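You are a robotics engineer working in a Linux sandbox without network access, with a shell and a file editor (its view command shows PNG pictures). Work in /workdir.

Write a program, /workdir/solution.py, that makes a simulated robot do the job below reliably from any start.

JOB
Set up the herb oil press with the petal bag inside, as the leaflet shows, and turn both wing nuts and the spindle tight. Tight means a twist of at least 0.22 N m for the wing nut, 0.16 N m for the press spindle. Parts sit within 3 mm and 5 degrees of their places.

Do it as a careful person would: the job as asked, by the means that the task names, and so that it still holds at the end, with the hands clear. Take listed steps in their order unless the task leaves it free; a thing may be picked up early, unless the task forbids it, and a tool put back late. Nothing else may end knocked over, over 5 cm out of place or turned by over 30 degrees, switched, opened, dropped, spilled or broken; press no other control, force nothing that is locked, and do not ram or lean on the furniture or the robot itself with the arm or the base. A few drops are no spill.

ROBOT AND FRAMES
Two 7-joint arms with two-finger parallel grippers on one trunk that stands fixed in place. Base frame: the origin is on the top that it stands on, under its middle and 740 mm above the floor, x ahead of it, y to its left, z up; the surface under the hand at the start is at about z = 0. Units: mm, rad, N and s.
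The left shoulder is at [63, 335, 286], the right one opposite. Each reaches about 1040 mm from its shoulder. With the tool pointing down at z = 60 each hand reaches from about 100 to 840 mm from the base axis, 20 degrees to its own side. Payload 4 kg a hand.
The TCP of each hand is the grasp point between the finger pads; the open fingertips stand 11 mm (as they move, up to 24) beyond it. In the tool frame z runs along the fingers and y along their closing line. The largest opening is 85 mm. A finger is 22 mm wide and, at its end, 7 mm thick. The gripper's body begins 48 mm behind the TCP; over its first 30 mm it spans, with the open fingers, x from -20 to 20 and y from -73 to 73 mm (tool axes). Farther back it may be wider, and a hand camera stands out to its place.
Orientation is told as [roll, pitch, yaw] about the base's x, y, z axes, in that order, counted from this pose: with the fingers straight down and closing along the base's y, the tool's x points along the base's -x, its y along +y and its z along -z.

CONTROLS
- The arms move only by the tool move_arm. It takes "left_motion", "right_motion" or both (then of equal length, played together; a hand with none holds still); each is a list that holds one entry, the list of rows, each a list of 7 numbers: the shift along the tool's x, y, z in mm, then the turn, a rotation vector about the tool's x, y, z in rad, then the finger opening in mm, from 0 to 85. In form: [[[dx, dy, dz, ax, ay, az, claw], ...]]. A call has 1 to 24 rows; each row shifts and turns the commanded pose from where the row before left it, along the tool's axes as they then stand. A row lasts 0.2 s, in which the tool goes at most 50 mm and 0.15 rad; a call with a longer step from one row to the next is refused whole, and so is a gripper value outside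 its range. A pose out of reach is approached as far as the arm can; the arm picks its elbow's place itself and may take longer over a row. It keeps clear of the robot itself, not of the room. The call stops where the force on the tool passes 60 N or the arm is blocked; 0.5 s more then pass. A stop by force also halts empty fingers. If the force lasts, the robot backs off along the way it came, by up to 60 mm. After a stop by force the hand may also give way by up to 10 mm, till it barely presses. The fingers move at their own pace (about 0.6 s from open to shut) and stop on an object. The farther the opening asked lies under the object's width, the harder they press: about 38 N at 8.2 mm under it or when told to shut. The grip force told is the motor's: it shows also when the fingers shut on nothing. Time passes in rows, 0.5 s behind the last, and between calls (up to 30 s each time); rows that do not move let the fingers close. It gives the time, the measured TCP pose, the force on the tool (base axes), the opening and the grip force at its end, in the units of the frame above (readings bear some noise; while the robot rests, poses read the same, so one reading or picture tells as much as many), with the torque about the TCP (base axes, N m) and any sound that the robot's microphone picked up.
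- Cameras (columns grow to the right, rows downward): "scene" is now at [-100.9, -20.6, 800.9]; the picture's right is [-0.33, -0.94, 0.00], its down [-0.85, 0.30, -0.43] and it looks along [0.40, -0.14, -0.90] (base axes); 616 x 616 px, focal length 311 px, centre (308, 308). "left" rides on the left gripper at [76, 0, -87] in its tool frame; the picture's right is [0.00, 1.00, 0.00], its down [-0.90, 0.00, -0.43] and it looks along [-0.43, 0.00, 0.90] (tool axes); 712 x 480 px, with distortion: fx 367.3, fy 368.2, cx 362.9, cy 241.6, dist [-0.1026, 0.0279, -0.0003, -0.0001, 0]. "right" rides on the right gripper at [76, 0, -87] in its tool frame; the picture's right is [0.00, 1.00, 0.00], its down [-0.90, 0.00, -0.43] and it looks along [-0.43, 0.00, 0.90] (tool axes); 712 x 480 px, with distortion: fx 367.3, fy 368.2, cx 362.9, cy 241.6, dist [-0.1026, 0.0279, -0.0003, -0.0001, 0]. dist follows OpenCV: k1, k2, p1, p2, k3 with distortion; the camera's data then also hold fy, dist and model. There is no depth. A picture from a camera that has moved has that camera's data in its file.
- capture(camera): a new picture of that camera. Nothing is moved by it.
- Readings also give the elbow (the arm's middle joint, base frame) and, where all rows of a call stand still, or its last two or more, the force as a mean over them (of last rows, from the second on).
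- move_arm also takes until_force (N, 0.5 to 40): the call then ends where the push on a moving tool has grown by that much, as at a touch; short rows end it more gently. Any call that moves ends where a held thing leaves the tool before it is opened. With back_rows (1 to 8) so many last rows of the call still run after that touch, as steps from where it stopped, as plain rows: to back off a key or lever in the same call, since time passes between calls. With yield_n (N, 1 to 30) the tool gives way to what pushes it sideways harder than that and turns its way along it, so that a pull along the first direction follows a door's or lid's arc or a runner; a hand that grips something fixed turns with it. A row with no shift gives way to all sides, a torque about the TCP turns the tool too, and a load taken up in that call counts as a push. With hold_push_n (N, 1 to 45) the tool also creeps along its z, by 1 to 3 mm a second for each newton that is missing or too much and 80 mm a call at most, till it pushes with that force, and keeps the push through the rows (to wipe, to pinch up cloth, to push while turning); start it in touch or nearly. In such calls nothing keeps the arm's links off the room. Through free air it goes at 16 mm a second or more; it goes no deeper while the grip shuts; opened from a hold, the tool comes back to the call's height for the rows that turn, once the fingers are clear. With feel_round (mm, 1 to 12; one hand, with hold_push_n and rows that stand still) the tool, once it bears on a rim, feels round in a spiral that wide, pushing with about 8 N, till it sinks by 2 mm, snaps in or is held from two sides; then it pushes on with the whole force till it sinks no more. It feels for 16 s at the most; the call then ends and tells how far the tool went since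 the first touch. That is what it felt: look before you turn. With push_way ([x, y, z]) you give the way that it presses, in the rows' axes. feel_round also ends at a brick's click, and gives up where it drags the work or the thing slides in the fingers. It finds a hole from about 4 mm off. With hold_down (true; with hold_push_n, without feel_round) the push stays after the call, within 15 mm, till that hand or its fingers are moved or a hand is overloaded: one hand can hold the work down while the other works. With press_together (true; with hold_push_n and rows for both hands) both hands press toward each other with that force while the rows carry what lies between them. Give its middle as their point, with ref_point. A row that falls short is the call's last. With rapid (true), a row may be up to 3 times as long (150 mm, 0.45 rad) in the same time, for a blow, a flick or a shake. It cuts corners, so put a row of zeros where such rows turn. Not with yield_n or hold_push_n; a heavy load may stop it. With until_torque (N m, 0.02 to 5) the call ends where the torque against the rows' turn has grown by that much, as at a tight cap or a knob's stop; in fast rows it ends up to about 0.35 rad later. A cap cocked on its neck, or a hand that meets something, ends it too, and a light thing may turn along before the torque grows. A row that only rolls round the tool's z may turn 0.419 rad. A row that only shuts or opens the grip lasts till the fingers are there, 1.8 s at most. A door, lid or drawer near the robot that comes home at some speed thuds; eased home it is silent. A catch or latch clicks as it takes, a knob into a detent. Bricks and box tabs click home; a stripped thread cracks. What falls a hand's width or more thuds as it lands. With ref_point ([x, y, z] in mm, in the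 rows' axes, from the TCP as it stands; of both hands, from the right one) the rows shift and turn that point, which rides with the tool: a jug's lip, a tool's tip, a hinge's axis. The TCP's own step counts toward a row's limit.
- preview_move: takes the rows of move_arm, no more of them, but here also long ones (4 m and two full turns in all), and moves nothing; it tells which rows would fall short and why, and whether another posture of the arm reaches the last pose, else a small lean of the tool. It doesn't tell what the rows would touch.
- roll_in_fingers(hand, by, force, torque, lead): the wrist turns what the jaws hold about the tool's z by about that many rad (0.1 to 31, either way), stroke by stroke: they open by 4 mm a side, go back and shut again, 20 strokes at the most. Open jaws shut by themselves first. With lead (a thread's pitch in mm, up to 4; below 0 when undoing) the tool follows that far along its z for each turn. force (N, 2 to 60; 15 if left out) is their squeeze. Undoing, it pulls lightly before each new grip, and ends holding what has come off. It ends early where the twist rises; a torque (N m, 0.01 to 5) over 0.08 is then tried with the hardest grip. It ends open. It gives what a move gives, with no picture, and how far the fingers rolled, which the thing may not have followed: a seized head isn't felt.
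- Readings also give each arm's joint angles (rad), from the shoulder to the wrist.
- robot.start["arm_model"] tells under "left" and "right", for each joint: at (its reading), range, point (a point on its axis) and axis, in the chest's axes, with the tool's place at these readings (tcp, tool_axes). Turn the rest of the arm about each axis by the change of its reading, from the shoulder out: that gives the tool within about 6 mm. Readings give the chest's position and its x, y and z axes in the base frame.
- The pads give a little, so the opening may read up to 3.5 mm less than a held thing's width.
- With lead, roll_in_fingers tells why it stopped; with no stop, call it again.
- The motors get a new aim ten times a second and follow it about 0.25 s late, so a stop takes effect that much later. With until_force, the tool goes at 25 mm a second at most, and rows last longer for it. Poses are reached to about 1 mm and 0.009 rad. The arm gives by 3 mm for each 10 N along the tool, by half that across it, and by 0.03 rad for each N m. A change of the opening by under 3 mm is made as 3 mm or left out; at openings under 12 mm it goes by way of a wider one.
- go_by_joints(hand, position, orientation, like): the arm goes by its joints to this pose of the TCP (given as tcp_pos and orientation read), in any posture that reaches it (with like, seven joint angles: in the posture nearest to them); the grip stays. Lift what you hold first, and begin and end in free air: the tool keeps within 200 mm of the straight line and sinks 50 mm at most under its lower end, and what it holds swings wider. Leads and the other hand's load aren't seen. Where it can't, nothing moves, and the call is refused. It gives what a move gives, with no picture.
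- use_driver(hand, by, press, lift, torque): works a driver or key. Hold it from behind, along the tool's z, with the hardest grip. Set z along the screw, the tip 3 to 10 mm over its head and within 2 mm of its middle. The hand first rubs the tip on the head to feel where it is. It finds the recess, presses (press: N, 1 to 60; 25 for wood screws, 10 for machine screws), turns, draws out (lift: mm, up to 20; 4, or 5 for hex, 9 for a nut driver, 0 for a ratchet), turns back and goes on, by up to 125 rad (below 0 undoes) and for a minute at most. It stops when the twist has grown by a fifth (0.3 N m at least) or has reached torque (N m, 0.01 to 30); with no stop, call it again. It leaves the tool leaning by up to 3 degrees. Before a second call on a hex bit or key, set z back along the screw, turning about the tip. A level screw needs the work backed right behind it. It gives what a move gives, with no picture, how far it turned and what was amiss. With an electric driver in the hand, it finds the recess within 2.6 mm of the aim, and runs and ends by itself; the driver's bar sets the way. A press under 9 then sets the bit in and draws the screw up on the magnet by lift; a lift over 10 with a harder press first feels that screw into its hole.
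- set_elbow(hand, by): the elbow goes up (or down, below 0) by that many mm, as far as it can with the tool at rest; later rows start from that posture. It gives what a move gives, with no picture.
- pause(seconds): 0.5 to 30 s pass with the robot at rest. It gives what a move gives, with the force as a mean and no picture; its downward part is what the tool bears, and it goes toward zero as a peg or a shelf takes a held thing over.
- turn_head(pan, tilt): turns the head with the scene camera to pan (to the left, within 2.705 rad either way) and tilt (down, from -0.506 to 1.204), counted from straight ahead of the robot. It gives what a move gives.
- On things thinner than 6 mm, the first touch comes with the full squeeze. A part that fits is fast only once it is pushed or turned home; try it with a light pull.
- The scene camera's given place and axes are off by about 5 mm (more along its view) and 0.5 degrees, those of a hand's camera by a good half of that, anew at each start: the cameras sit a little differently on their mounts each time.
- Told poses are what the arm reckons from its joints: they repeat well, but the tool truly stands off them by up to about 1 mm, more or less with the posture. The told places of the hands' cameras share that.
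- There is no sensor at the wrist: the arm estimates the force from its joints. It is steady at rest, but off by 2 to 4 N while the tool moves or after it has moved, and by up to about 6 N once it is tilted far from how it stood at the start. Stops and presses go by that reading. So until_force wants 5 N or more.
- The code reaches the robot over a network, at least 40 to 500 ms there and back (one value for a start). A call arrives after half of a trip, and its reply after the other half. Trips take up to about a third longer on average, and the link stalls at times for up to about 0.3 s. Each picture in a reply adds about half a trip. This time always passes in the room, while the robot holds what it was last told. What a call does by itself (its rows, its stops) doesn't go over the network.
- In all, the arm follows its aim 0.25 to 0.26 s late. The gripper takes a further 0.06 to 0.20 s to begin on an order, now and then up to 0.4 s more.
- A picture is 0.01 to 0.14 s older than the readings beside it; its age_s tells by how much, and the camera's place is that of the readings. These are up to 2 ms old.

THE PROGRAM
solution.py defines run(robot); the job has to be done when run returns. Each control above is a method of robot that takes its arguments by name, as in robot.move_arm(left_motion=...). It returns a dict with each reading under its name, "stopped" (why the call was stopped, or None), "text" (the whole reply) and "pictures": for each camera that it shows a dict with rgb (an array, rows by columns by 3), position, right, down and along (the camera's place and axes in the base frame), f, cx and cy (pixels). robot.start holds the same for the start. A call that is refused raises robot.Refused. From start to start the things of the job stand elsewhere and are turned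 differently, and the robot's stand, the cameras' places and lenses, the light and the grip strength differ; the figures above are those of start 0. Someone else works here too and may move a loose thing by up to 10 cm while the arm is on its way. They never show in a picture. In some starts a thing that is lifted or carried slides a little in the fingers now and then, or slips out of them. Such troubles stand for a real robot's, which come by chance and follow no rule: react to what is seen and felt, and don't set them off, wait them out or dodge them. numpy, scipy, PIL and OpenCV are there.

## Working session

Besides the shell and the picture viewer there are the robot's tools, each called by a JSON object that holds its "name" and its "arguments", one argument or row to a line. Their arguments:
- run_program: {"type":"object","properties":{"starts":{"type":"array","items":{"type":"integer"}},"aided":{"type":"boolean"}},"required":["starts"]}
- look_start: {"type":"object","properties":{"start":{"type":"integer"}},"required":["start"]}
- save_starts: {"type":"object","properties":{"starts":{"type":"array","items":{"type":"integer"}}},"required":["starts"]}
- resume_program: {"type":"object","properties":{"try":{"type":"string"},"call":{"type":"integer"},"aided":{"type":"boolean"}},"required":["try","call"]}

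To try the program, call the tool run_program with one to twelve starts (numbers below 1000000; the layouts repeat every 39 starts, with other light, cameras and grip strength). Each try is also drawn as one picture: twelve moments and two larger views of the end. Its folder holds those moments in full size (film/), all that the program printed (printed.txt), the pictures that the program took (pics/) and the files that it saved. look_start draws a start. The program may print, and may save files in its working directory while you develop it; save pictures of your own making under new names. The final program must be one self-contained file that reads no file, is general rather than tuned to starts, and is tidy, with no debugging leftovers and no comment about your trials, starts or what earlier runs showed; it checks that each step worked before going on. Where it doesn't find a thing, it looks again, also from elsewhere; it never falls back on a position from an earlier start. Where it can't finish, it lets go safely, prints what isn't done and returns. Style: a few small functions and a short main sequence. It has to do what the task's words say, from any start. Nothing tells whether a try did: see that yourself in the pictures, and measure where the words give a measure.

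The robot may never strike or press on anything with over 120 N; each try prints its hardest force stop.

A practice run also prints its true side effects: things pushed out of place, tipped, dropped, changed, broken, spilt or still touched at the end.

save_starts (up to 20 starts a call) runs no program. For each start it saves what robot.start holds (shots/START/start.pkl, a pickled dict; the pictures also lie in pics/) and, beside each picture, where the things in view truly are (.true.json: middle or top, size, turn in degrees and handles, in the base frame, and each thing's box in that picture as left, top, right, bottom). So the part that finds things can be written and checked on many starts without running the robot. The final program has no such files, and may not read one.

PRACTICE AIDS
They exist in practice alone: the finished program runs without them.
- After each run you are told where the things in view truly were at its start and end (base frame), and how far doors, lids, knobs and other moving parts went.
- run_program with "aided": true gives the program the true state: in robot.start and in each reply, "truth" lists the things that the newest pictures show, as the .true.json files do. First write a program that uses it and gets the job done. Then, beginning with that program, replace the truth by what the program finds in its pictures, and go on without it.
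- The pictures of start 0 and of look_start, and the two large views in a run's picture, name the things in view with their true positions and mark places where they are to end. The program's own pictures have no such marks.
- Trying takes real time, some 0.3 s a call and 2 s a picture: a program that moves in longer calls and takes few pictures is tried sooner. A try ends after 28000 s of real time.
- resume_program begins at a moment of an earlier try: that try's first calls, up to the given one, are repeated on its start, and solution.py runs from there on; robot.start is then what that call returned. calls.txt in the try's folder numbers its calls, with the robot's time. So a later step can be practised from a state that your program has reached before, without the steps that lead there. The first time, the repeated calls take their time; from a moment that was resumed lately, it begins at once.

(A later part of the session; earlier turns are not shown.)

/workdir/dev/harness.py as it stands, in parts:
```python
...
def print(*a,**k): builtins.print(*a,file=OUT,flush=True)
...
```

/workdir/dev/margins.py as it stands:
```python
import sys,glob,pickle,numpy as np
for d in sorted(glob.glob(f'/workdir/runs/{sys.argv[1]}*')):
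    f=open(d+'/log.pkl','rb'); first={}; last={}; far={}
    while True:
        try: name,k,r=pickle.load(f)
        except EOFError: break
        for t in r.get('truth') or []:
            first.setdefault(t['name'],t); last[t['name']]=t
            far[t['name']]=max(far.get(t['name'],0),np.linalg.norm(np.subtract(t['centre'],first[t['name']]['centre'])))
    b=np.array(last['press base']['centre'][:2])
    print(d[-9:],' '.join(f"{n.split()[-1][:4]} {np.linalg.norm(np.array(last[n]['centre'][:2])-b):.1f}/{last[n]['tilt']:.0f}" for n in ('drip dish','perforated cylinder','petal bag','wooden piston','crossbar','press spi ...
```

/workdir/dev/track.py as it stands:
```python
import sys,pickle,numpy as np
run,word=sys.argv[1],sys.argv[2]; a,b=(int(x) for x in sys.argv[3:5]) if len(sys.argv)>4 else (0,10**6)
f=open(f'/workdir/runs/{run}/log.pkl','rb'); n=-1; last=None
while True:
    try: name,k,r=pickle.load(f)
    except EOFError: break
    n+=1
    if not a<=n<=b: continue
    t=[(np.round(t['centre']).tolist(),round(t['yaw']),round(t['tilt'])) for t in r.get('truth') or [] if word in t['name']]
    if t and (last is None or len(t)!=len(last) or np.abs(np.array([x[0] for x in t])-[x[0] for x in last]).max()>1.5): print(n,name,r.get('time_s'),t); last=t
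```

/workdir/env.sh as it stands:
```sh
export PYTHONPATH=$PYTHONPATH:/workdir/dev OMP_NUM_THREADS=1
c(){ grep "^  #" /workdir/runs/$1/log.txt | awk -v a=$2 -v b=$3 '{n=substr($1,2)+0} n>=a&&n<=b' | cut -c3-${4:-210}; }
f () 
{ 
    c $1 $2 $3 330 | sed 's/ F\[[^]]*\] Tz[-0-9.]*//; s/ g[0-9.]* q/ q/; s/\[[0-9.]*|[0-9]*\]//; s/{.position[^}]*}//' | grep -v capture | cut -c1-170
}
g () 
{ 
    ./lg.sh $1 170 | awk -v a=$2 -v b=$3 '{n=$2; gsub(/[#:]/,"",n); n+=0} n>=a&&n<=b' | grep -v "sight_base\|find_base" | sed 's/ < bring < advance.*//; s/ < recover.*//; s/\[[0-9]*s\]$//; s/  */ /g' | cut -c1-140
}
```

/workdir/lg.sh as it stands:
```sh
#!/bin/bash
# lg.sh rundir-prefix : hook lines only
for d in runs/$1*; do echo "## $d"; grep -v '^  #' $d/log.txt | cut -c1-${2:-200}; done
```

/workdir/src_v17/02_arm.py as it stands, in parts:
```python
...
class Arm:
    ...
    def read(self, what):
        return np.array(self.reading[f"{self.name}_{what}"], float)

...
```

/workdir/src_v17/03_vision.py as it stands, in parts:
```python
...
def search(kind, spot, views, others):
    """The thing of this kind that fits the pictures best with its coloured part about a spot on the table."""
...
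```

```bash
cd /workdir && . ./env.sh && f 049_start7010 174 187 | cut -c1-200; python dev/track.py 049_start7010 "press base" | tail -3;  python dev/track.py 049_start7010 piston | tail -8; python dev/track.py 049_start7010 cylinder | tail -8; python dev/track.py 049_start7010 "drip dish" | tail -5; cat dev/hooks.py | head -120
```

```text
#174 t289.5 l 4  p[304.8,213.5,107.2] o[0.002,-0.003,0.387] op10.0/20.0 q[0.3,0.3,-0.1,2.3,0.1,0.5,2.2]   
#175 t290.9 l 4  p[305.7,213.1,200.1] o[0.0,-0.002,0.387] op10.0/20.0 q[0.3,0.1,-0.2,2.2,0.0,0.9,2.3]   
#176 t292.4 l 4  p[328.7,45.7,210.8] o[0.0,0.006,0.014] op10.0/20.0 q[0.6,0.3,-0.3,1.8,0.1,1.0,2.2]   
#177 t294.4 l 7  p[238.6,-146.1,161.7] o[0.004,-0.005,-0.389] op10.0/20.0 q[1.0,0.6,-0.4,1.5,0.3,1.1,2.1]   
#179 t295.7 l 1  p[237.2,-144.5,161.6] o[0.004,-0.005,-0.398] op10.0/20.0 q[1.0,0.6,-0.4,1.5,0.3,1.1,2.1]   
#180 t297.6 l 6 {'until_force': 6} p[237.4,-144.7,135.9] o[-0.004,-0.007,-0.398] op10.0/19.6 q[1.0,0.7,-0.4,1.5,0.3,1.0,2.1]   
#181 t298.4 l 1  p[237.4,-143.9,136.9] o[0.0,0.003,-0.388] op10.0/19.6 q[1.0,0.7,-0.4,1.5,0.3,1.0,2.1]   
#182 t299.2 l 1  p[237.0,-145.0,135.5] o[0.0,0.003,-0.389] op10.0/19.6 q[1.0,0.7,-0.4,1.5,0.3,1.0,2.1]   
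#183 t302.3 l 11 {'until_force': 6} p[237.2,-144.2,111.0] o[0.004,-0.003,-0.398] op10.0/19.6 q[1.0,0.7,-0.3,1.6,0.3,0.9,2.1] stopped in row 11 (left hand): the force on t
#184 t303.3 l 1  p[237.2,-144.2,110.8] o[0.005,-0.003,-0.398] op30.0/29.6 q[1.0,0.7,-0.3,1.6,0.3,0.9,2.1]   
#185 t304.5 l 3  p[237.2,-144.5,156.0] o[0.004,-0.003,-0.398] op30.0/29.6 q[1.0,0.6,-0.4,1.5,0.3,1.0,2.1]   
#187 t307.9 l set_elbow {'by': 60.6} p[237.1,-144.5,156.0] o[0.004,-0.003,-0.398] op/29.6 q[1.1,0.6,-0.1,1.5,0.1,1.0,2.3]   
0 start 0.0 [([238.0, -148.0, 70.0], -90, 0)]
0 start 0.0 [([306.0, 212.0, 32.0], 4, 0)]
174 move_arm 289.5 [([306.0, 213.0, 77.0], 4, 0)]
175 move_arm 290.9 [([307.0, 214.0, 169.0], 4, 0)]
176 move_arm 292.4 [([330.0, 45.0, 180.0], -18, 0)]
177 move_arm 294.4 [([239.0, -147.0, 132.0], -41, 0)]
180 move_arm 297.6 [([238.0, -146.0, 106.0], -46, 1)]
183 move_arm 302.3 [([238.0, -145.0, 81.0], -46, 0)]
0 start 0.0 [([380.0, 166.0, 41.0], 81, 0)]
106 move_arm 182.9 [([379.0, 166.0, 86.0], 81, 0)]
107 move_arm 184.4 [([379.0, 167.0, 206.0], 81, 0)]
108 move_arm 186.0 [([347.0, -7.0, 211.0], 58, 0)]
109 move_arm 188.2 [([240.0, -149.0, 84.0], 38, 0)]
111 move_arm 189.5 [([238.0, -146.0, 85.0], 38, 0)]
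112 move_arm 191.5 [([238.0, -148.0, 59.0], 38, 0)]
114 move_arm 194.3 [([237.0, -147.0, 48.0], 38, 0)]
0 start 0.0 [([180.0, 98.0, 22.0], -98, 0)]
72 move_arm 131.8 [([180.0, 97.0, 67.0], -97, 0)]
73 move_arm 136.6 [([238.0, -148.0, 59.0], -52, 0)]
76 move_arm 139.7 [([239.0, -148.0, 34.0], -52, 1)]
78 move_arm 142.3 [([239.0, -148.0, 25.0], -52, 0)]


import sys, time, traceback, pickle, builtins; sys.path.insert(0,'/workdir/dev')
from harness import Log, print as say
from data import KIND
cv2.setNumThreads(1)
np.set_printoptions(precision=1,suppress=True,linewidth=200)
G=globals(); R=[None]; ROOM=[None]
def vs(thing,frame=None):
    tr=[t for t in R[0].truth or [] if KIND.get(t['name'])==thing.kind]; th=thing if frame is None else thing.at(frame)
    tilt=np.degrees(np.arccos(np.clip(th.pose[2,2],-1,1)))
    if not tr: return f'{th.middle} t{tilt:.0f}'
    t=min(tr,key=lambda t:np.linalg.norm(th.middle-t['centre']))
    return f"{th.middle.round()} err{th.middle-t['centre']} t{tilt:.0f}/{t['tilt']:.0f}"
def hook(name,after=None,before=None):
    f=G[name]
    def g(*a,**k):
        t=time.process_time(); b=before(*a,**k) if before else None
        r=f(*a,**k)
        try:
            m=after(r,b,*a,**k) if after else ''
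            if m is not None: say(f'{name} #{R[0].n} {m} [{time.process_time()-t:.0f}s]')
        except Exception: say(traceback.format_exc())
        return r
    G[name]=g
def ready(room,b,*a):
    ROOM[0]=room
    return ' '.join(f'{t.kind[:3]}{t.middle.round().astype(int)}' for t in room.loose(*PARTS))+' mounts '+str([np.r_[a.mount[:3,3],np.degrees(rotation(a.mount))] for a in room.arms])
hook('get_ready',ready)
hook('next_move',lambda m,b,*a: f"{m.load.thing.kind} {m.purpose} {m.cost:.0f} {m.load.arm.name} w{m.load.hold.width}/{m.load.opening} tilt {np.degrees(lean(m.load.origin@m.load.grasp)):.0f}>{np.degrees(lean(m.place@m.load.grasp)):.0f} to {m.place[:3,3].round()}" if m.load else 'none')
hook('plan_push',lambda r,b,room,th: f'{th.kind} {r[0]:.0f} {r[1] and (r[1].name,r[2][:3,3],np.degrees(lean(r[2])).round(),r[3])}')
hook('found_in_press',lambda r,b,room,th,step: f'{r} {vs(th)}' if r or R[0].n>b else None,lambda *a: R[0].n)
hook('inspect',lambda v,b,room,arm,th: f'{th.kind} {vs(th)} moved {np.linalg.norm(b-th.middle):.1f} sup {support(th,v,room.obstacles(th)):.2f}',lambda room,arm,th: th.middle)
hook('pick',lambda r,b,room,load,v: f'op {load.arm.load.opening} {vs(load.thing,load.arm.tool@inverse(load.arm.load.grasp))}')
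hook('check_grasp',lambda r,b,room,arm,v: f'{vs(arm.load.thing)} sup {support(arm.load.thing,[v],room.obstacles(arm.load.thing)):.2f}'+(f' SLID {(inverse(b)@arm.load.grasp)[:3,3]} {np.degrees(rotation(inverse(b)@arm.load.grasp))}' if b is not arm.load.grasp else ''),lambda room,arm,v: arm.load.grasp)
hook('sight_base',lambda r,b,room,v: f'{vs(room.base)} by {room.base.middle-b} sup {support(room.base,[v],room.obstacles(room.base)):.2f}',lambda room,v: room.base.middle)
hook('lower',lambda r,b,room,arm,place,mouth: f'calls {R[0].n-b} off {(arm.tool@inverse(arm.load.grasp))[:3,3]-place[:3,3]} F{arm.read("force")} {vs(arm.load.thing,arm.tool@inverse(arm.load.grasp))}',lambda *a: R[0].n)
hook('confirm',lambda r,b,room,arm,th,step,h: f'{vs(th)} local {(inverse(place_for(room,step,h))@th.pose)[:3,3]}')
hook('turn_nut',lambda r,b,*a: f'calls {R[0].n-b}',lambda *a: R[0].n)
hook('put_aside',lambda r,b,*a: '')
hook('twist_rises',lambda r,b,arm: f'{r} calls {R[0].n-b} T {arm.read("torque")[2]:.2f}',lambda arm: R[0].n)
hook('turn_spindle',lambda r,b,arm,p: f'calls {R[0].n-b}',lambda *a: R[0].n)
hook('look_again',lambda r,b,room,*a: ' '.join(f'{t.kind[:3]}{t.middle.round().astype(int)}' for t in room.loose(*PARTS)))
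hook('find_base',lambda r,b,room: vs(room.base))
def dump(room,step):
    pickle.dump(dict(n=R[0].n,step=STEPS.index(step),things=[(t.kind,t.pose,t in room.fitted) for t in room.things],walls=(room.back,room.right,room.left),mounts=[a.mount for a in room.arms],openings=[a.opening for a in room.arms],start={k:v for k,v in R[0].start.items() if k!='pictures'}),open(f'state_{R[0].n:04d}.pkl','wb'))
hook('advance',lambda *a: None,dump)
hook('carry_out',lambda r,b,room,step: f"==== {step.kind} done t={R[0].last['time_s']} real={time.time()-R[0].t0:.0f}")
_init=Trouble.__init__
def _told(self,*a):
    _init(self,*a); say(f'TROUBLE #{R[0].n}: {a[0]} @',' < '.join(f.name for f in traceback.extract_stack()[-2:-12:-1] if f.name not in ('g','run','<module>'))[:90])
Trouble.__init__=_told
_run=run
def run(robot):
    R[0]=Log(robot)
    try: _run(R[0])
    except Exception: say(traceback.format_exc()); builtins.print('CRASH',traceback.format_exc()[-300:])
```

```bash
cd /workdir && cat src/02_arm.py
```

```text
# ---------------------------------------------------------------- the arms

UPPER_ARM, FOREARM, HAND_LENGTH = 420.8, 314.3, 309.5
DOWN = pose(turn=np.pi * Y)
JOINT_LIMITS = np.array([(-2.2, 2.2), (-1.2, 1.6), (0.35, 2.47), (-1.5, 1.5), (0.3, 1.92), (-2.85, 2.85)])
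WIDE_OPEN = 85
CAMERA, SIGHT = np.array([76, 0, -87]), np.array([-0.43, 0, 0.9])


def line(a, b, step=45.0, turn_step=0.14):
    """Poses along the straight way from a to b, without a."""
    turn = rotation(inverse(a) @ b)
    count = int(max(1, np.ceil(apart(a, b) / step), np.ceil(np.linalg.norm(turn) / turn_step)))
    return [pose(a[:3, 3] + share * (b[:3, 3] - a[:3, 3]), a[:3, :3] @ pose(turn=share * turn)[:3, :3])
            for share in np.arange(1, count + 1) / count]


def pointing_down(tool):
    return pose(tool[:3, 3], pose(turn=lean(tool) * unit(np.cross(Z, tool[:3, 2])))[:3, :3] @ tool[:3, :3])


class Arm:
    """One arm.  It is planned for as a six-joint arm whose elbow stays up."""

    def __init__(self, robot, name):
        self.robot, self.name = robot, name
        self.shoulder = np.add(robot.start["chest position"], robot.start["arm_model"][name]["point"][1])
        self.side = np.sign(self.shoulder[1])
        self.home = pose((*self.shoulder[:2] + 400 * X[:2], 450), np.pi * Z) @ DOWN
        self.idle = Thing("idle arm", pose(self.shoulder * (1, 1, 0)))
        self.reading, self.opening, self.mount, self.load = robot.start, WIDE_OPEN, pose(), None

    def read(self, what):
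        return np.array(self.reading[f"{self.name}_{what}"], float)

    @property
    def tool(self):
        return pose(self.read("tcp_pos"), Rotation.from_euler("xyz", self.read("orientation")).as_matrix()) @ DOWN

    def joints(self, tools):
        """Swing, shoulder, elbow and three wrist angles for tool poses."""
        wrist = tools[..., :3, 3] - HAND_LENGTH * tools[..., :3, 2] - self.shoulder
        swing = np.arctan2(wrist[..., 1], wrist[..., 0])
        elbow = np.arccos(np.clip(((wrist ** 2).sum(-1) - UPPER_ARM ** 2 - FOREARM ** 2)
                                  / (2 * UPPER_ARM * FOREARM), -1, 1))
        shoulder = (np.arctan2(np.hypot(wrist[..., 0], wrist[..., 1]), wrist[..., 2])
                    - np.arctan2(FOREARM * np.sin(elbow), UPPER_ARM + FOREARM * np.cos(elbow)))
        forearm = Rotation.from_euler("ZY", np.c_[swing.ravel(), (shoulder + elbow).ravel()]).inv().as_matrix()
        rest = forearm.reshape(swing.shape + (3, 3)) @ tools[..., :3, :3] * (-1, -1, 1)
        return np.stack([swing, shoulder, elbow, np.arctan2(rest[..., 1, 2], rest[..., 0, 2]),
                         np.arccos(np.clip(rest[..., 2, 2], -1, 1)), np.arctan2(rest[..., 2, 1], -rest[..., 2, 0])], -1)

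    def present_joints(self):
        """The joints of the present pose, with the roll on the side of its range where the wrist truly is."""
        joints = self.joints(self.tool)
        joints[5] += 2 * np.pi * np.round((self.side * self.read("joint angles")[6] - joints[5]) / (2 * np.pi))
        return joints

    def reaches(self, tools):
        return (self.beyond_limits(tools) < 0).all(-1)

    def beyond_limits(self, tools):
        joints = self.joints(tools)
        return np.maximum(JOINT_LIMITS[:, 0] - joints, joints - JOINT_LIMITS[:, 1])

    def links(self, joints):
        """The elbow's and the wrist's place."""
        def along(angle):
            return np.stack([np.sin(angle) * np.cos(joints[..., 0]), np.sin(angle) * np.sin(joints[..., 0]),
                             np.cos(angle)], -1)
        elbow = self.shoulder + UPPER_ARM * along(joints[..., 1])
        return elbow, elbow + FOREARM * along(joints[..., 1] + joints[..., 2])

    def tool_at(self, joints):
        turn = (Rotation.from_euler("ZY", (joints[0], joints[1] + joints[2]))
                * Rotation.from_euler("ZYZ", joints[3:] + (0, 0, np.pi))).as_matrix()
        return pose(self.links(joints)[1] + HAND_LENGTH * turn[:, 2], turn)

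    def swing(self, start, end):
        """Poses along the way on which all joints turn evenly, in steps that fit a row."""
        fine = np.array([self.tool_at(start + share * (end - start)) for share in np.linspace(0, 1, 21)])
        steps = inverse(fine[:-1]) @ fine[1:]
        rows = np.maximum(np.linalg.norm(steps[:, :3, 3], axis=1) / 45, np.linalg.norm(rotation(steps), axis=1) / 0.135)
        rows = np.r_[0, np.cumsum(rows + 1e-9)]
        shares = np.interp(np.linspace(0, rows[-1], int(rows[-1]) + 2)[1:], rows, np.linspace(0, 1, 21))
        return [self.tool_at(start + share * (end - start)) for share in shares]

    def detours(self, ends):
        """Pairs of poses ever higher above a way's ends: first turned as the ends are, then pointing down."""
        lowest = max(int(ends[:, 2, 3].min()) - 1, 140 * (apart(*ends) > 150))
        for turned in (ends, [pointing_down(tool) for tool in ends]):
            tops = ends
            for height in range(lowest, 600, 30):
                higher = np.array([raised(tool, max(0, height - tool[2, 3])) for tool in turned])
                in_range = (self.beyond_limits(higher) < np.maximum(self.beyond_limits(ends), 0) + 0.04)[:, 1:5].all(1)
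                in_range &= np.abs(self.joints(higher) - self.joints(ends))[:, 5] < np.pi
                tops = np.where(in_range[:, None, None], higher, tops)
                yield tops

    def rows(self, tools):
        tools = np.array([self.tool, *tools])
        steps = inverse(tools[:-1]) @ tools[1:]
        return np.c_[steps[:, :3, 3], rotation(steps), np.full(len(steps), self.opening)].tolist()

    def call(self, control, **arguments):
        try:
            self.reading = getattr(self.robot, control)(**arguments)
        except self.robot.Refused as refusal:
            raise Trouble(f"{control} was refused: {refusal}") from None
        return self.reading["stopped"]

    def move(self, tools, **how):
        """Takes the tool through these poses; gives the reason if that was cut short."""
        tools = [step for a, b in zip([self.tool, *tools], tools) for step in line(a, b, 49, 0.148)]
        for first in range(0, len(tools), 24):
            stopped = self.call("move_arm", **{f"{self.name}_motion": [self.rows(tools[first:first + 24])]}, **how)
            if stopped:
                return stopped
        return None

    def follow(self, tools):
        """Moves through free air."""
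        stopped = self.move(tools)
        if stopped or apart(self.tool, tools[-1]) > 12:
            raise Trouble(f"the {self.name} arm did not get through: {stopped or 'it fell short'}")

    def straight(self, goal, step=30.0):
        self.follow(line(self.tool, goal, step))

    def settle(self, goal, tip=(0, 0, 0)):
        """Brings a point of the tool as near to its place at a goal as the arm can; it moves in whole millimetres."""
        self.straight(goal, 15)
        for _ in range(2):
            off = (moved(goal, [tip]) - moved(self.tool, [tip]))[0]
            if np.abs(off * (1, 1, 0.7)).max() > 0.6:
                self.follow([pose(np.round(off)) @ self.tool])

    def grip(self, opening):
        self.opening = float(np.clip(opening, 0, WIDE_OPEN))
        self.move([self.tool])
        return float(self.read("opening"))

    def roll(self, angle, then=None, **how):
        """Rolls the tool about its z; the fingers may then be given another opening."""
        count = int(np.ceil(abs(angle) / 0.41))
        rows = [[0, 0, 0, 0, 0, angle / count, self.opening]] * count
        if then is not None:
            self.opening = then
            rows.append([0, 0, 0, 0, 0, 0, then])
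        return self.call("move_arm", **{f"{self.name}_motion": [rows]}, **how)

    def feel_down(self):
        """Lets a held thing that has caught on a small ledge feel its way past it, and pushes it gently home."""
        self.move([self.tool] * 3, hold_push_n=8, feel_round=2, push_way=(-self.tool[2, :3]).tolist())

    def look(self):
        picture = self.robot.capture(camera=self.name)["pictures"][self.name]
        return View(picture, self.mount, hand_model(self.tool, self.read("opening")))

    def take_posture(self, tool):
        """Goes to a pose in the posture that the arm is planned for."""
        swing, shoulder, elbow, *wrist = self.joints(tool)
        like = [-self.side * swing, shoulder, 0, elbow, self.side * wrist[0], wrist[1], self.side * wrist[2]]
        self.call("go_by_joints", hand=self.name, position=tool[:3, 3].tolist(), like=[float(angle) for angle in like],
                  orientation=Rotation.from_matrix((tool @ DOWN)[:3, :3]).as_euler("xyz").tolist())

    def unfold(self):
        """Draws the hand up and in, and brings the arm home."""
        self.move(line(self.tool, raised(self.tool, 40)))
        self.move(line(self.tool, pose((400, np.clip(self.tool[1, 3], -450, 450), 390), self.tool[:3, :3])))
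        self.take_posture(self.home)

    def raise_elbow(self, tolerance):
        """Brings the elbow back up if it has wandered to a side."""
        off = np.linalg.norm(self.links(self.joints(self.tool))[0] - self.read("elbow"))
        if off > tolerance:
            self.call("set_elbow", hand=self.name, by=min(float(off), 400))
```

```bash
cd /workdir && . ./env.sh && grep "^sight_base" runs/049_start7010/log.txt | cut -c1-140; cat env.sh; sed -n '/^def refit/,/^def /p;/^def refine/,/^def /p' src/03_vision.py; grep -n "def relocate" -A14 src/04_plan.py src/03_vision.py | cut -d- -f3- | head -30
```

```text
sight_base #74 [ 238. -147.   71.] err[0.3 1.4 0.6] t0/0 by [-0.1 -0.   0.6] sup 0.92 [0s]
sight_base #81 [ 239. -147.   70.] err[0.6 1.2 0.4] t0/0 by [ 0.3 -0.1 -0.1] sup 0.93 [0s]
sight_base #110 [ 237. -146.   71.] err[-0.8  1.7  1.1] t0/0 by [-1.4  0.5  0.7] sup 0.82 [0s]
sight_base #117 [ 237. -146.   70.] err[-0.9  1.6  0.1] t0/0 by [-0.1 -0.1 -1. ] sup 0.85 [0s]
sight_base #137 [ 238. -147.   70.] err[0.3 1.1 0.4] t0/0 by [ 1.2 -0.5  0.3] sup 0.84 [0s]
sight_base #144 [ 238. -147.   70.] err[0.2 1.3 0.3] t0/0 by [-0.1  0.1 -0.1] sup 0.84 [0s]
sight_base #149 [ 239. -147.   70.] err[ 0.6  1.4 -0.2] t0/0 by [ 0.5  0.2 -0.5] sup 0.90 [0s]
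sight_base #178 [ 238. -145.   69.] err[-0.3  3.2 -0.8] t0/0 by [-0.9  1.8 -0.6] sup 0.82 [0s]
sight_base #186 [ 238. -146.   69.] err[-0.5  2.1 -0.6] t0/0 by [-0.2 -1.   0.2] sup 0.83 [0s]
sight_base #211 [ 239. -147.   71.] err[0.8 1.2 0.5] t0/0 by [ 1.2 -1.   1.1] sup 0.86 [0s]
sight_base #220 [ 238. -147.   71.] err[0.3 1.2 0.6] t0/0 by [-0.4  0.1  0.1] sup 0.86 [0s]
sight_base #232 [ 238. -147.   70.] err[ 0.3  1.4 -0.1] t0/0 by [-0.   0.1 -0.7] sup 0.92 [0s]
sight_base #246 [ 238. -146.   70.] err[-0.1  1.6 -0.4] t0/0 by [-0.4  0.2 -0.4] sup 0.88 [0s]
sight_base #261 [ 238. -146.   70.] err[ 0.1  2.1 -0.3] t0/0 by [0.1 0.5 0.1] sup 0.92 [0s]
sight_base #276 [ 238. -147.   69.] err[ 0.1  1.5 -0.6] t0/0 by [-0.  -0.6 -0.3] sup 0.87 [0s]
sight_base #335 [ 238. -147.   70.] err[-0.1  1.1  0.2] t0/0 by [-0.2 -0.4  0.8] sup 0.80 [0s]
sight_base #348 [ 238. -147.   71.] err[0.5 1.4 0.7] t0/0 by [0.6 0.3 0.5] sup 0.81 [0s]
sight_base #390 [ 239. -146.   70.] err[0.7 1.7 0.1] t0/0 by [ 0.2  0.3 -0.6] sup 0.87 [0s]
sight_base #452 [ 238. -147.   70.] err[-0.1  1.3 -0.2] t0/0 by [-0.8 -0.4 -0.3] sup 0.82 [0s]
sight_base #466 [ 238. -146.   70.] err[0.1 1.8 0.2] t0/0 by [0.2 0.5 0.3] sup 0.83 [0s]
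sight_base #507 [ 238. -147.   69.] err[-0.4  1.1 -0.7] t0/0 by [-0.6 -0.7 -0.8] sup 0.82 [0s]
sight_base #555 [ 238. -146.   70.] err[ 0.2  2.2 -0. ] t0/0 by [0.6 1.1 0.7] sup 0.88 [0s]
sight_base #570 [ 238. -146.   70.] err[0.4 1.6 0. ] t0/0 by [ 0.2 -0.6  0. ] sup 0.87 [0s]
sight_base #578 [ 238. -146.   70.] err[-0.1  2.   0. ] t0/0 by [-0.5  0.4  0. ] sup 0.85 [0s]
export PYTHONPATH=$PYTHONPATH:/workdir/dev OMP_NUM_THREADS=1
c(){ grep "^  #" /workdir/runs/$1/log.txt | awk -v a=$2 -v b=$3 '{n=substr($1,2)+0} n>=a&&n<=b' | cut -c3-${4:-210}; }
f () 
{ 
    c $1 $2 $3 330 | sed 's/ F\[[^]]*\] Tz[-0-9.]*//; s/ g[0-9.]* q/ q/; s/\[[0-9.]*|[0-9]*\]//; s/{.position[^}]*}//' | grep -v capture | cut -c1-170
}
g () 
{ 
    ./lg.sh $1 170 | awk -v a=$2 -v b=$3 '{n=$2; gsub(/[#:]/,"",n); n+=0} n>=a&&n<=b' | grep -v "sight_base\|find_base" | sed 's/ < bring < advance.*//; s/ < recover.*//; s/\[[0-9]*s\]$//; s/  */ /g' | cut -c1-140
}
def refine(thing, frame, views, others=(), freedom=FREE):
    """Moves a frame till the model's edges lie on the pictures'; `freedom` has the twists that it may make."""
    first = frame
    for slack in (4.5, 3.3, 2.5, 1.8, 1.3, 1, 0.8):
        middle, found = moved(frame, [thing.centre])[0], []
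        for view in views:
            points, normals, lengths = (values[0] for values in seen_edges(thing, frame[None], view, others))
            points, normals, lengths = points[lengths > 0], normals[lengths > 0], lengths[lengths > 0]
            if len(points):
                reach = np.clip(slack * np.linalg.norm(view.slopes(middle), 2), 1.5, 10)
                pulls = (normals[:, None] @ view.slopes(points))[:, 0]
                offsets, sure = edge_offsets(view, view.project(points), normals, reach)
                found.append((np.c_[pulls, np.cross(points - middle, pulls) / 20] @ freedom.T, offsets,
                              sure * lengths, np.full(len(points), reach)))
        if not found:
            break
        (rows, offsets, weights, reaches), step = map(np.concatenate, zip(*found)), np.zeros(len(freedom))
        for strictness in (1, 2, 3):
            weighted = rows.T * (weights / (1 + (strictness * (offsets - rows @ step) / reaches) ** 2) ** 2)
            step = np.linalg.solve(weighted @ rows + 0.3 * np.eye(len(freedom)), weighted @ offsets)
        twist = step @ freedom
        frame = pose(middle + twist[:3], twist[3:] / 20) @ pose(-middle) @ frame
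    unseen_spin = rotation(inverse(first) @ frame)[2] * thing.round
    return frame @ pose(turn=-unseen_spin * Z)


def grid(*axes):
def refit(thing, views, room, span, freedom=FLAT):
    """The thing at the place within a span of its last one where it fits the pictures best."""
    others, steps = room.obstacles(thing), np.linspace(-span, span, 11)
    starts = np.array([thing.pose @ pose(turn=yaw * Z) for yaw in np.linspace(-0.4, 0.4, 5) * span / thing.radius])
    guesses = best_frames(thing, starts, grid(steps, steps, [0]), views, others, span / 8, 3)
    return best_fit(thing, guesses, views, others, freedom)


def find_fixtures(views, room):
src/04_plan.py:30:    def relocate(self, thing, frame):
        """Gives a thing another pose; the base takes the fitted parts along."""
        for part in self.fitted if thing is self.base else ():
            part.pose = frame @ inverse(thing.pose) @ part.pose
        thing.pose = frame

    def ground(self, points, margin=0.0):
        """The height of the table or board under points, with the boards grown by a margin."""
        height = np.zeros(np.shape(points)[:-1])
        for board in self.all("board"):
            local = (points - board.pose[:3, 3]) @ board.pose[:3, :3]
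            height[(np.abs(local[..., :2]) < board.corners.max(0)[:2] + margin).all(-1)] = BOARD_TOP
        return height

    def to_walls(self, points):
```

```bash
cd /workdir && . ./env.sh && cat > dev/gain.py <<'E'
import re,glob,numpy as np,collections
rows=[]
num=r'\[\s*(-?[\d.]+)\s+(-?[\d.]+)\s+(-?[\d.]+)\s*\]'
for d in sorted(glob.glob('runs/04[4-9]_start*')):
    try: L=open(d+'/log.txt').read().split('\n')
    except: continue
    hist=[];kind=None;arm=None;last=None
    for l in L:
        if l.startswith('next_move') and ' fit ' in l: kind,arm=l.split()[2],l.split()[5]
        if l.startswith('find_base'): hist=[]
        if l.startswith('check_grasp'):
            m=re.search('err'+num,l)
            last=(l.split()[1],np.array(m.groups(),float)) if m else None
        if l.startswith('sight_base'):
            m=re.search('err'+num,l)
            if not m: continue
            e=np.array(m.groups(),float); by=np.array(re.search('by '+num,l).groups(),float)
            if not hist: hist.append((e-by,None,False))
            held=bool(last and last[0]==l.split()[1])
            if held: rows.append((d,kind,arm,e,last[1],list(hist)))
            hist.append((e,arm,held))
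print(len(rows))
def filt(hist,g):
    x=hist[0][0]
    for e,_,_ in hist[1:]: x=x+g*(e-x)
    return x
for kinds in (('dish','cylinder','piston'),('piston',),('sleeve',),('crossbar',),('nut',),('spindle',)):
    print(kinds)
    for g in (1,0.7,0.5,0.35,0.2):
        err=np.array([(filt(h+[(e,a,True)],g)-t)[:2] for d,k,a,e,t,h in rows if k in kinds]); r=np.hypot(*err.T)
        print('  ',g,len(r),'rms %.2f p90 %.2f max %.2f'%(np.sqrt((r**2).mean()),np.percentile(r,90),r.max()))
E
python dev/gain.py
```

```text
369
('dish', 'cylinder', 'piston')
   1 111 rms 1.04 p90 1.53 max 3.45
   0.7 111 rms 1.03 p90 1.50 max 2.97
   0.5 111 rms 1.04 p90 1.54 max 2.65
   0.35 111 rms 1.06 p90 1.60 max 2.65
   0.2 111 rms 1.09 p90 1.70 max 2.65
('piston',)
   1 37 rms 1.02 p90 1.39 max 3.45
   0.7 37 rms 0.97 p90 1.35 max 2.97
   0.5 37 rms 0.95 p90 1.34 max 2.64
   0.35 37 rms 0.94 p90 1.37 max 2.40
   0.2 37 rms 0.96 p90 1.39 max 2.17
('sleeve',)
   1 75 rms 1.28 p90 1.88 max 3.11
   0.7 75 rms 1.20 p90 1.87 max 2.77
   0.5 75 rms 1.16 p90 1.80 max 2.53
   0.35 75 rms 1.13 p90 1.72 max 2.43
   0.2 75 rms 1.11 p90 1.68 max 2.41
('crossbar',)
   1 37 rms 1.19 p90 1.71 max 2.19
   0.7 37 rms 1.16 p90 1.70 max 2.46
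   0.5 37 rms 1.15 p90 1.71 max 2.65
   0.35 37 rms 1.13 p90 1.70 max 2.70
   0.2 37 rms 1.09 p90 1.64 max 2.67
('nut',)
   1 74 rms 1.37 p90 2.00 max 4.71
   0.7 74 rms 1.29 p90 1.81 max 4.86
   0.5 74 rms 1.25 p90 1.71 max 4.88
   0.35 74 rms 1.24 p90 1.74 max 4.89
   0.2 74 rms 1.22 p90 1.69 max 4.97
('spindle',)
   1 36 rms 1.18 p90 1.73 max 2.71
   0.7 36 rms 1.15 p90 1.71 max 2.71
   0.5 36 rms 1.14 p90 1.70 max 2.71
   0.35 36 rms 1.13 p90 1.69 max 2.71
   0.2 36 rms 1.11 p90 1.64 max 2.71
```

```bash
cd /workdir && . ./env.sh && cat > dev/gain2.py <<'E'
import re,glob,numpy as np,collections
num=r'\[\s*(-?[\d.]+)\s+(-?[\d.]+)\s+(-?[\d.]+)\s*\]'
out=collections.defaultdict(list)
for d in sorted(glob.glob('runs/04[4-9]_start*')):
    try: L=open(d+'/log.txt').read().split('\n')
    except: continue
    kind=None;eb=None;conf=None;x=None
    for l in L:
        if l.startswith('sight_base'):
            m=re.search('err'+num,l)
            if m:
                eb=np.array(m.groups(),float); x=eb if x is None else (x+eb)/2
        if l.startswith('confirm'):
            m=re.search('err'+num,l)
            if m: conf=(np.array(m.groups(),float),np.array(re.search('local '+num,l).groups(),float),eb,x)
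        if l.startswith('carry_out') and conf: out[l.split()[3]].append((d,*conf))
for k,v in out.items():
    a=np.array([np.hypot(*(e-b)[:2]) for d,e,loc,b,x in v]); a2=np.array([np.hypot(*(e-x)[:2]) for d,e,loc,b,x in v]); m=np.array([np.hypot(*loc[:2]) for d,e,loc,b,x in v])
    print(k,len(v),'meas err rms %.2f max %.2f | blended %.2f max %.2f | local rms %.2f max %.2f  n>1.5: %d'%(np.sqrt((a**2).mean()),a.max(),np.sqrt((a2**2).mean()),a2.max(),np.sqrt((m**2).mean()),m.max(),(m>1.5).sum()))
E
python dev/gain2.py; for r in 038 045 047 049; do python dev/margins.py $r; done | awk '{for(i=2;i<=12;i+=2){split($(i+1),a,"/"); if(a[1]>=2.2 && a[1]<8) print $1,$i,$(i+1)}}' | paste -sd' '
```

```text
dish 37 meas err rms 0.58 max 0.99 | blended 0.62 max 0.98 | local rms 0.74 max 1.13  n>1.5: 0
cylinder 37 meas err rms 0.67 max 2.46 | blended 0.67 max 2.36 | local rms 1.05 max 2.42  n>1.5: 5
bag 37 meas err rms 0.71 max 2.50 | blended 0.73 max 2.68 | local rms 1.03 max 1.79  n>1.5: 4
piston 37 meas err rms 0.57 max 0.98 | blended 0.61 max 1.12 | local rms 1.04 max 2.43  n>1.5: 6
sleeve 74 meas err rms 1.15 max 2.71 | blended 0.96 max 2.06 | local rms 1.00 max 2.52  n>1.5: 11
crossbar 37 meas err rms 0.87 max 2.51 | blended 0.85 max 2.13 | local rms 0.99 max 2.37  n>1.5: 4
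nut 73 meas err rms 0.63 max 1.94 | blended 0.62 max 1.45 | local rms 0.51 max 2.05  n>1.5: 1
spindle 36 meas err rms 0.83 max 1.64 | blended 0.88 max 1.80 | local rms 0.87 max 1.58  n>1.5: 2
start4998 pist 2.2/0 start5005 pist 3.2/0 start5013 cyli 2.2/0 start5013 pist 2.2/0 start5058 bag 2.2/180 start7010 pist 3.0/0Traceback (most recent call last):
  File "/workdir/dev/margins.py", line 3, in <module>
    f=open(d+'/log.pkl','rb'); first={}; last={}; far={}
FileNotFoundError: [Errno 2] No such file or directory: '/workdir/runs/038_start2001/log.pkl'
Traceback (most recent call last):
  File "/workdir/dev/margins.py", line 3, in <module>
    f=open(d+'/log.pkl','rb'); first={}; last={}; far={}
FileNotFoundError: [Errno 2] No such file or directory: '/workdir/runs/045_start4000/log.pkl'
```

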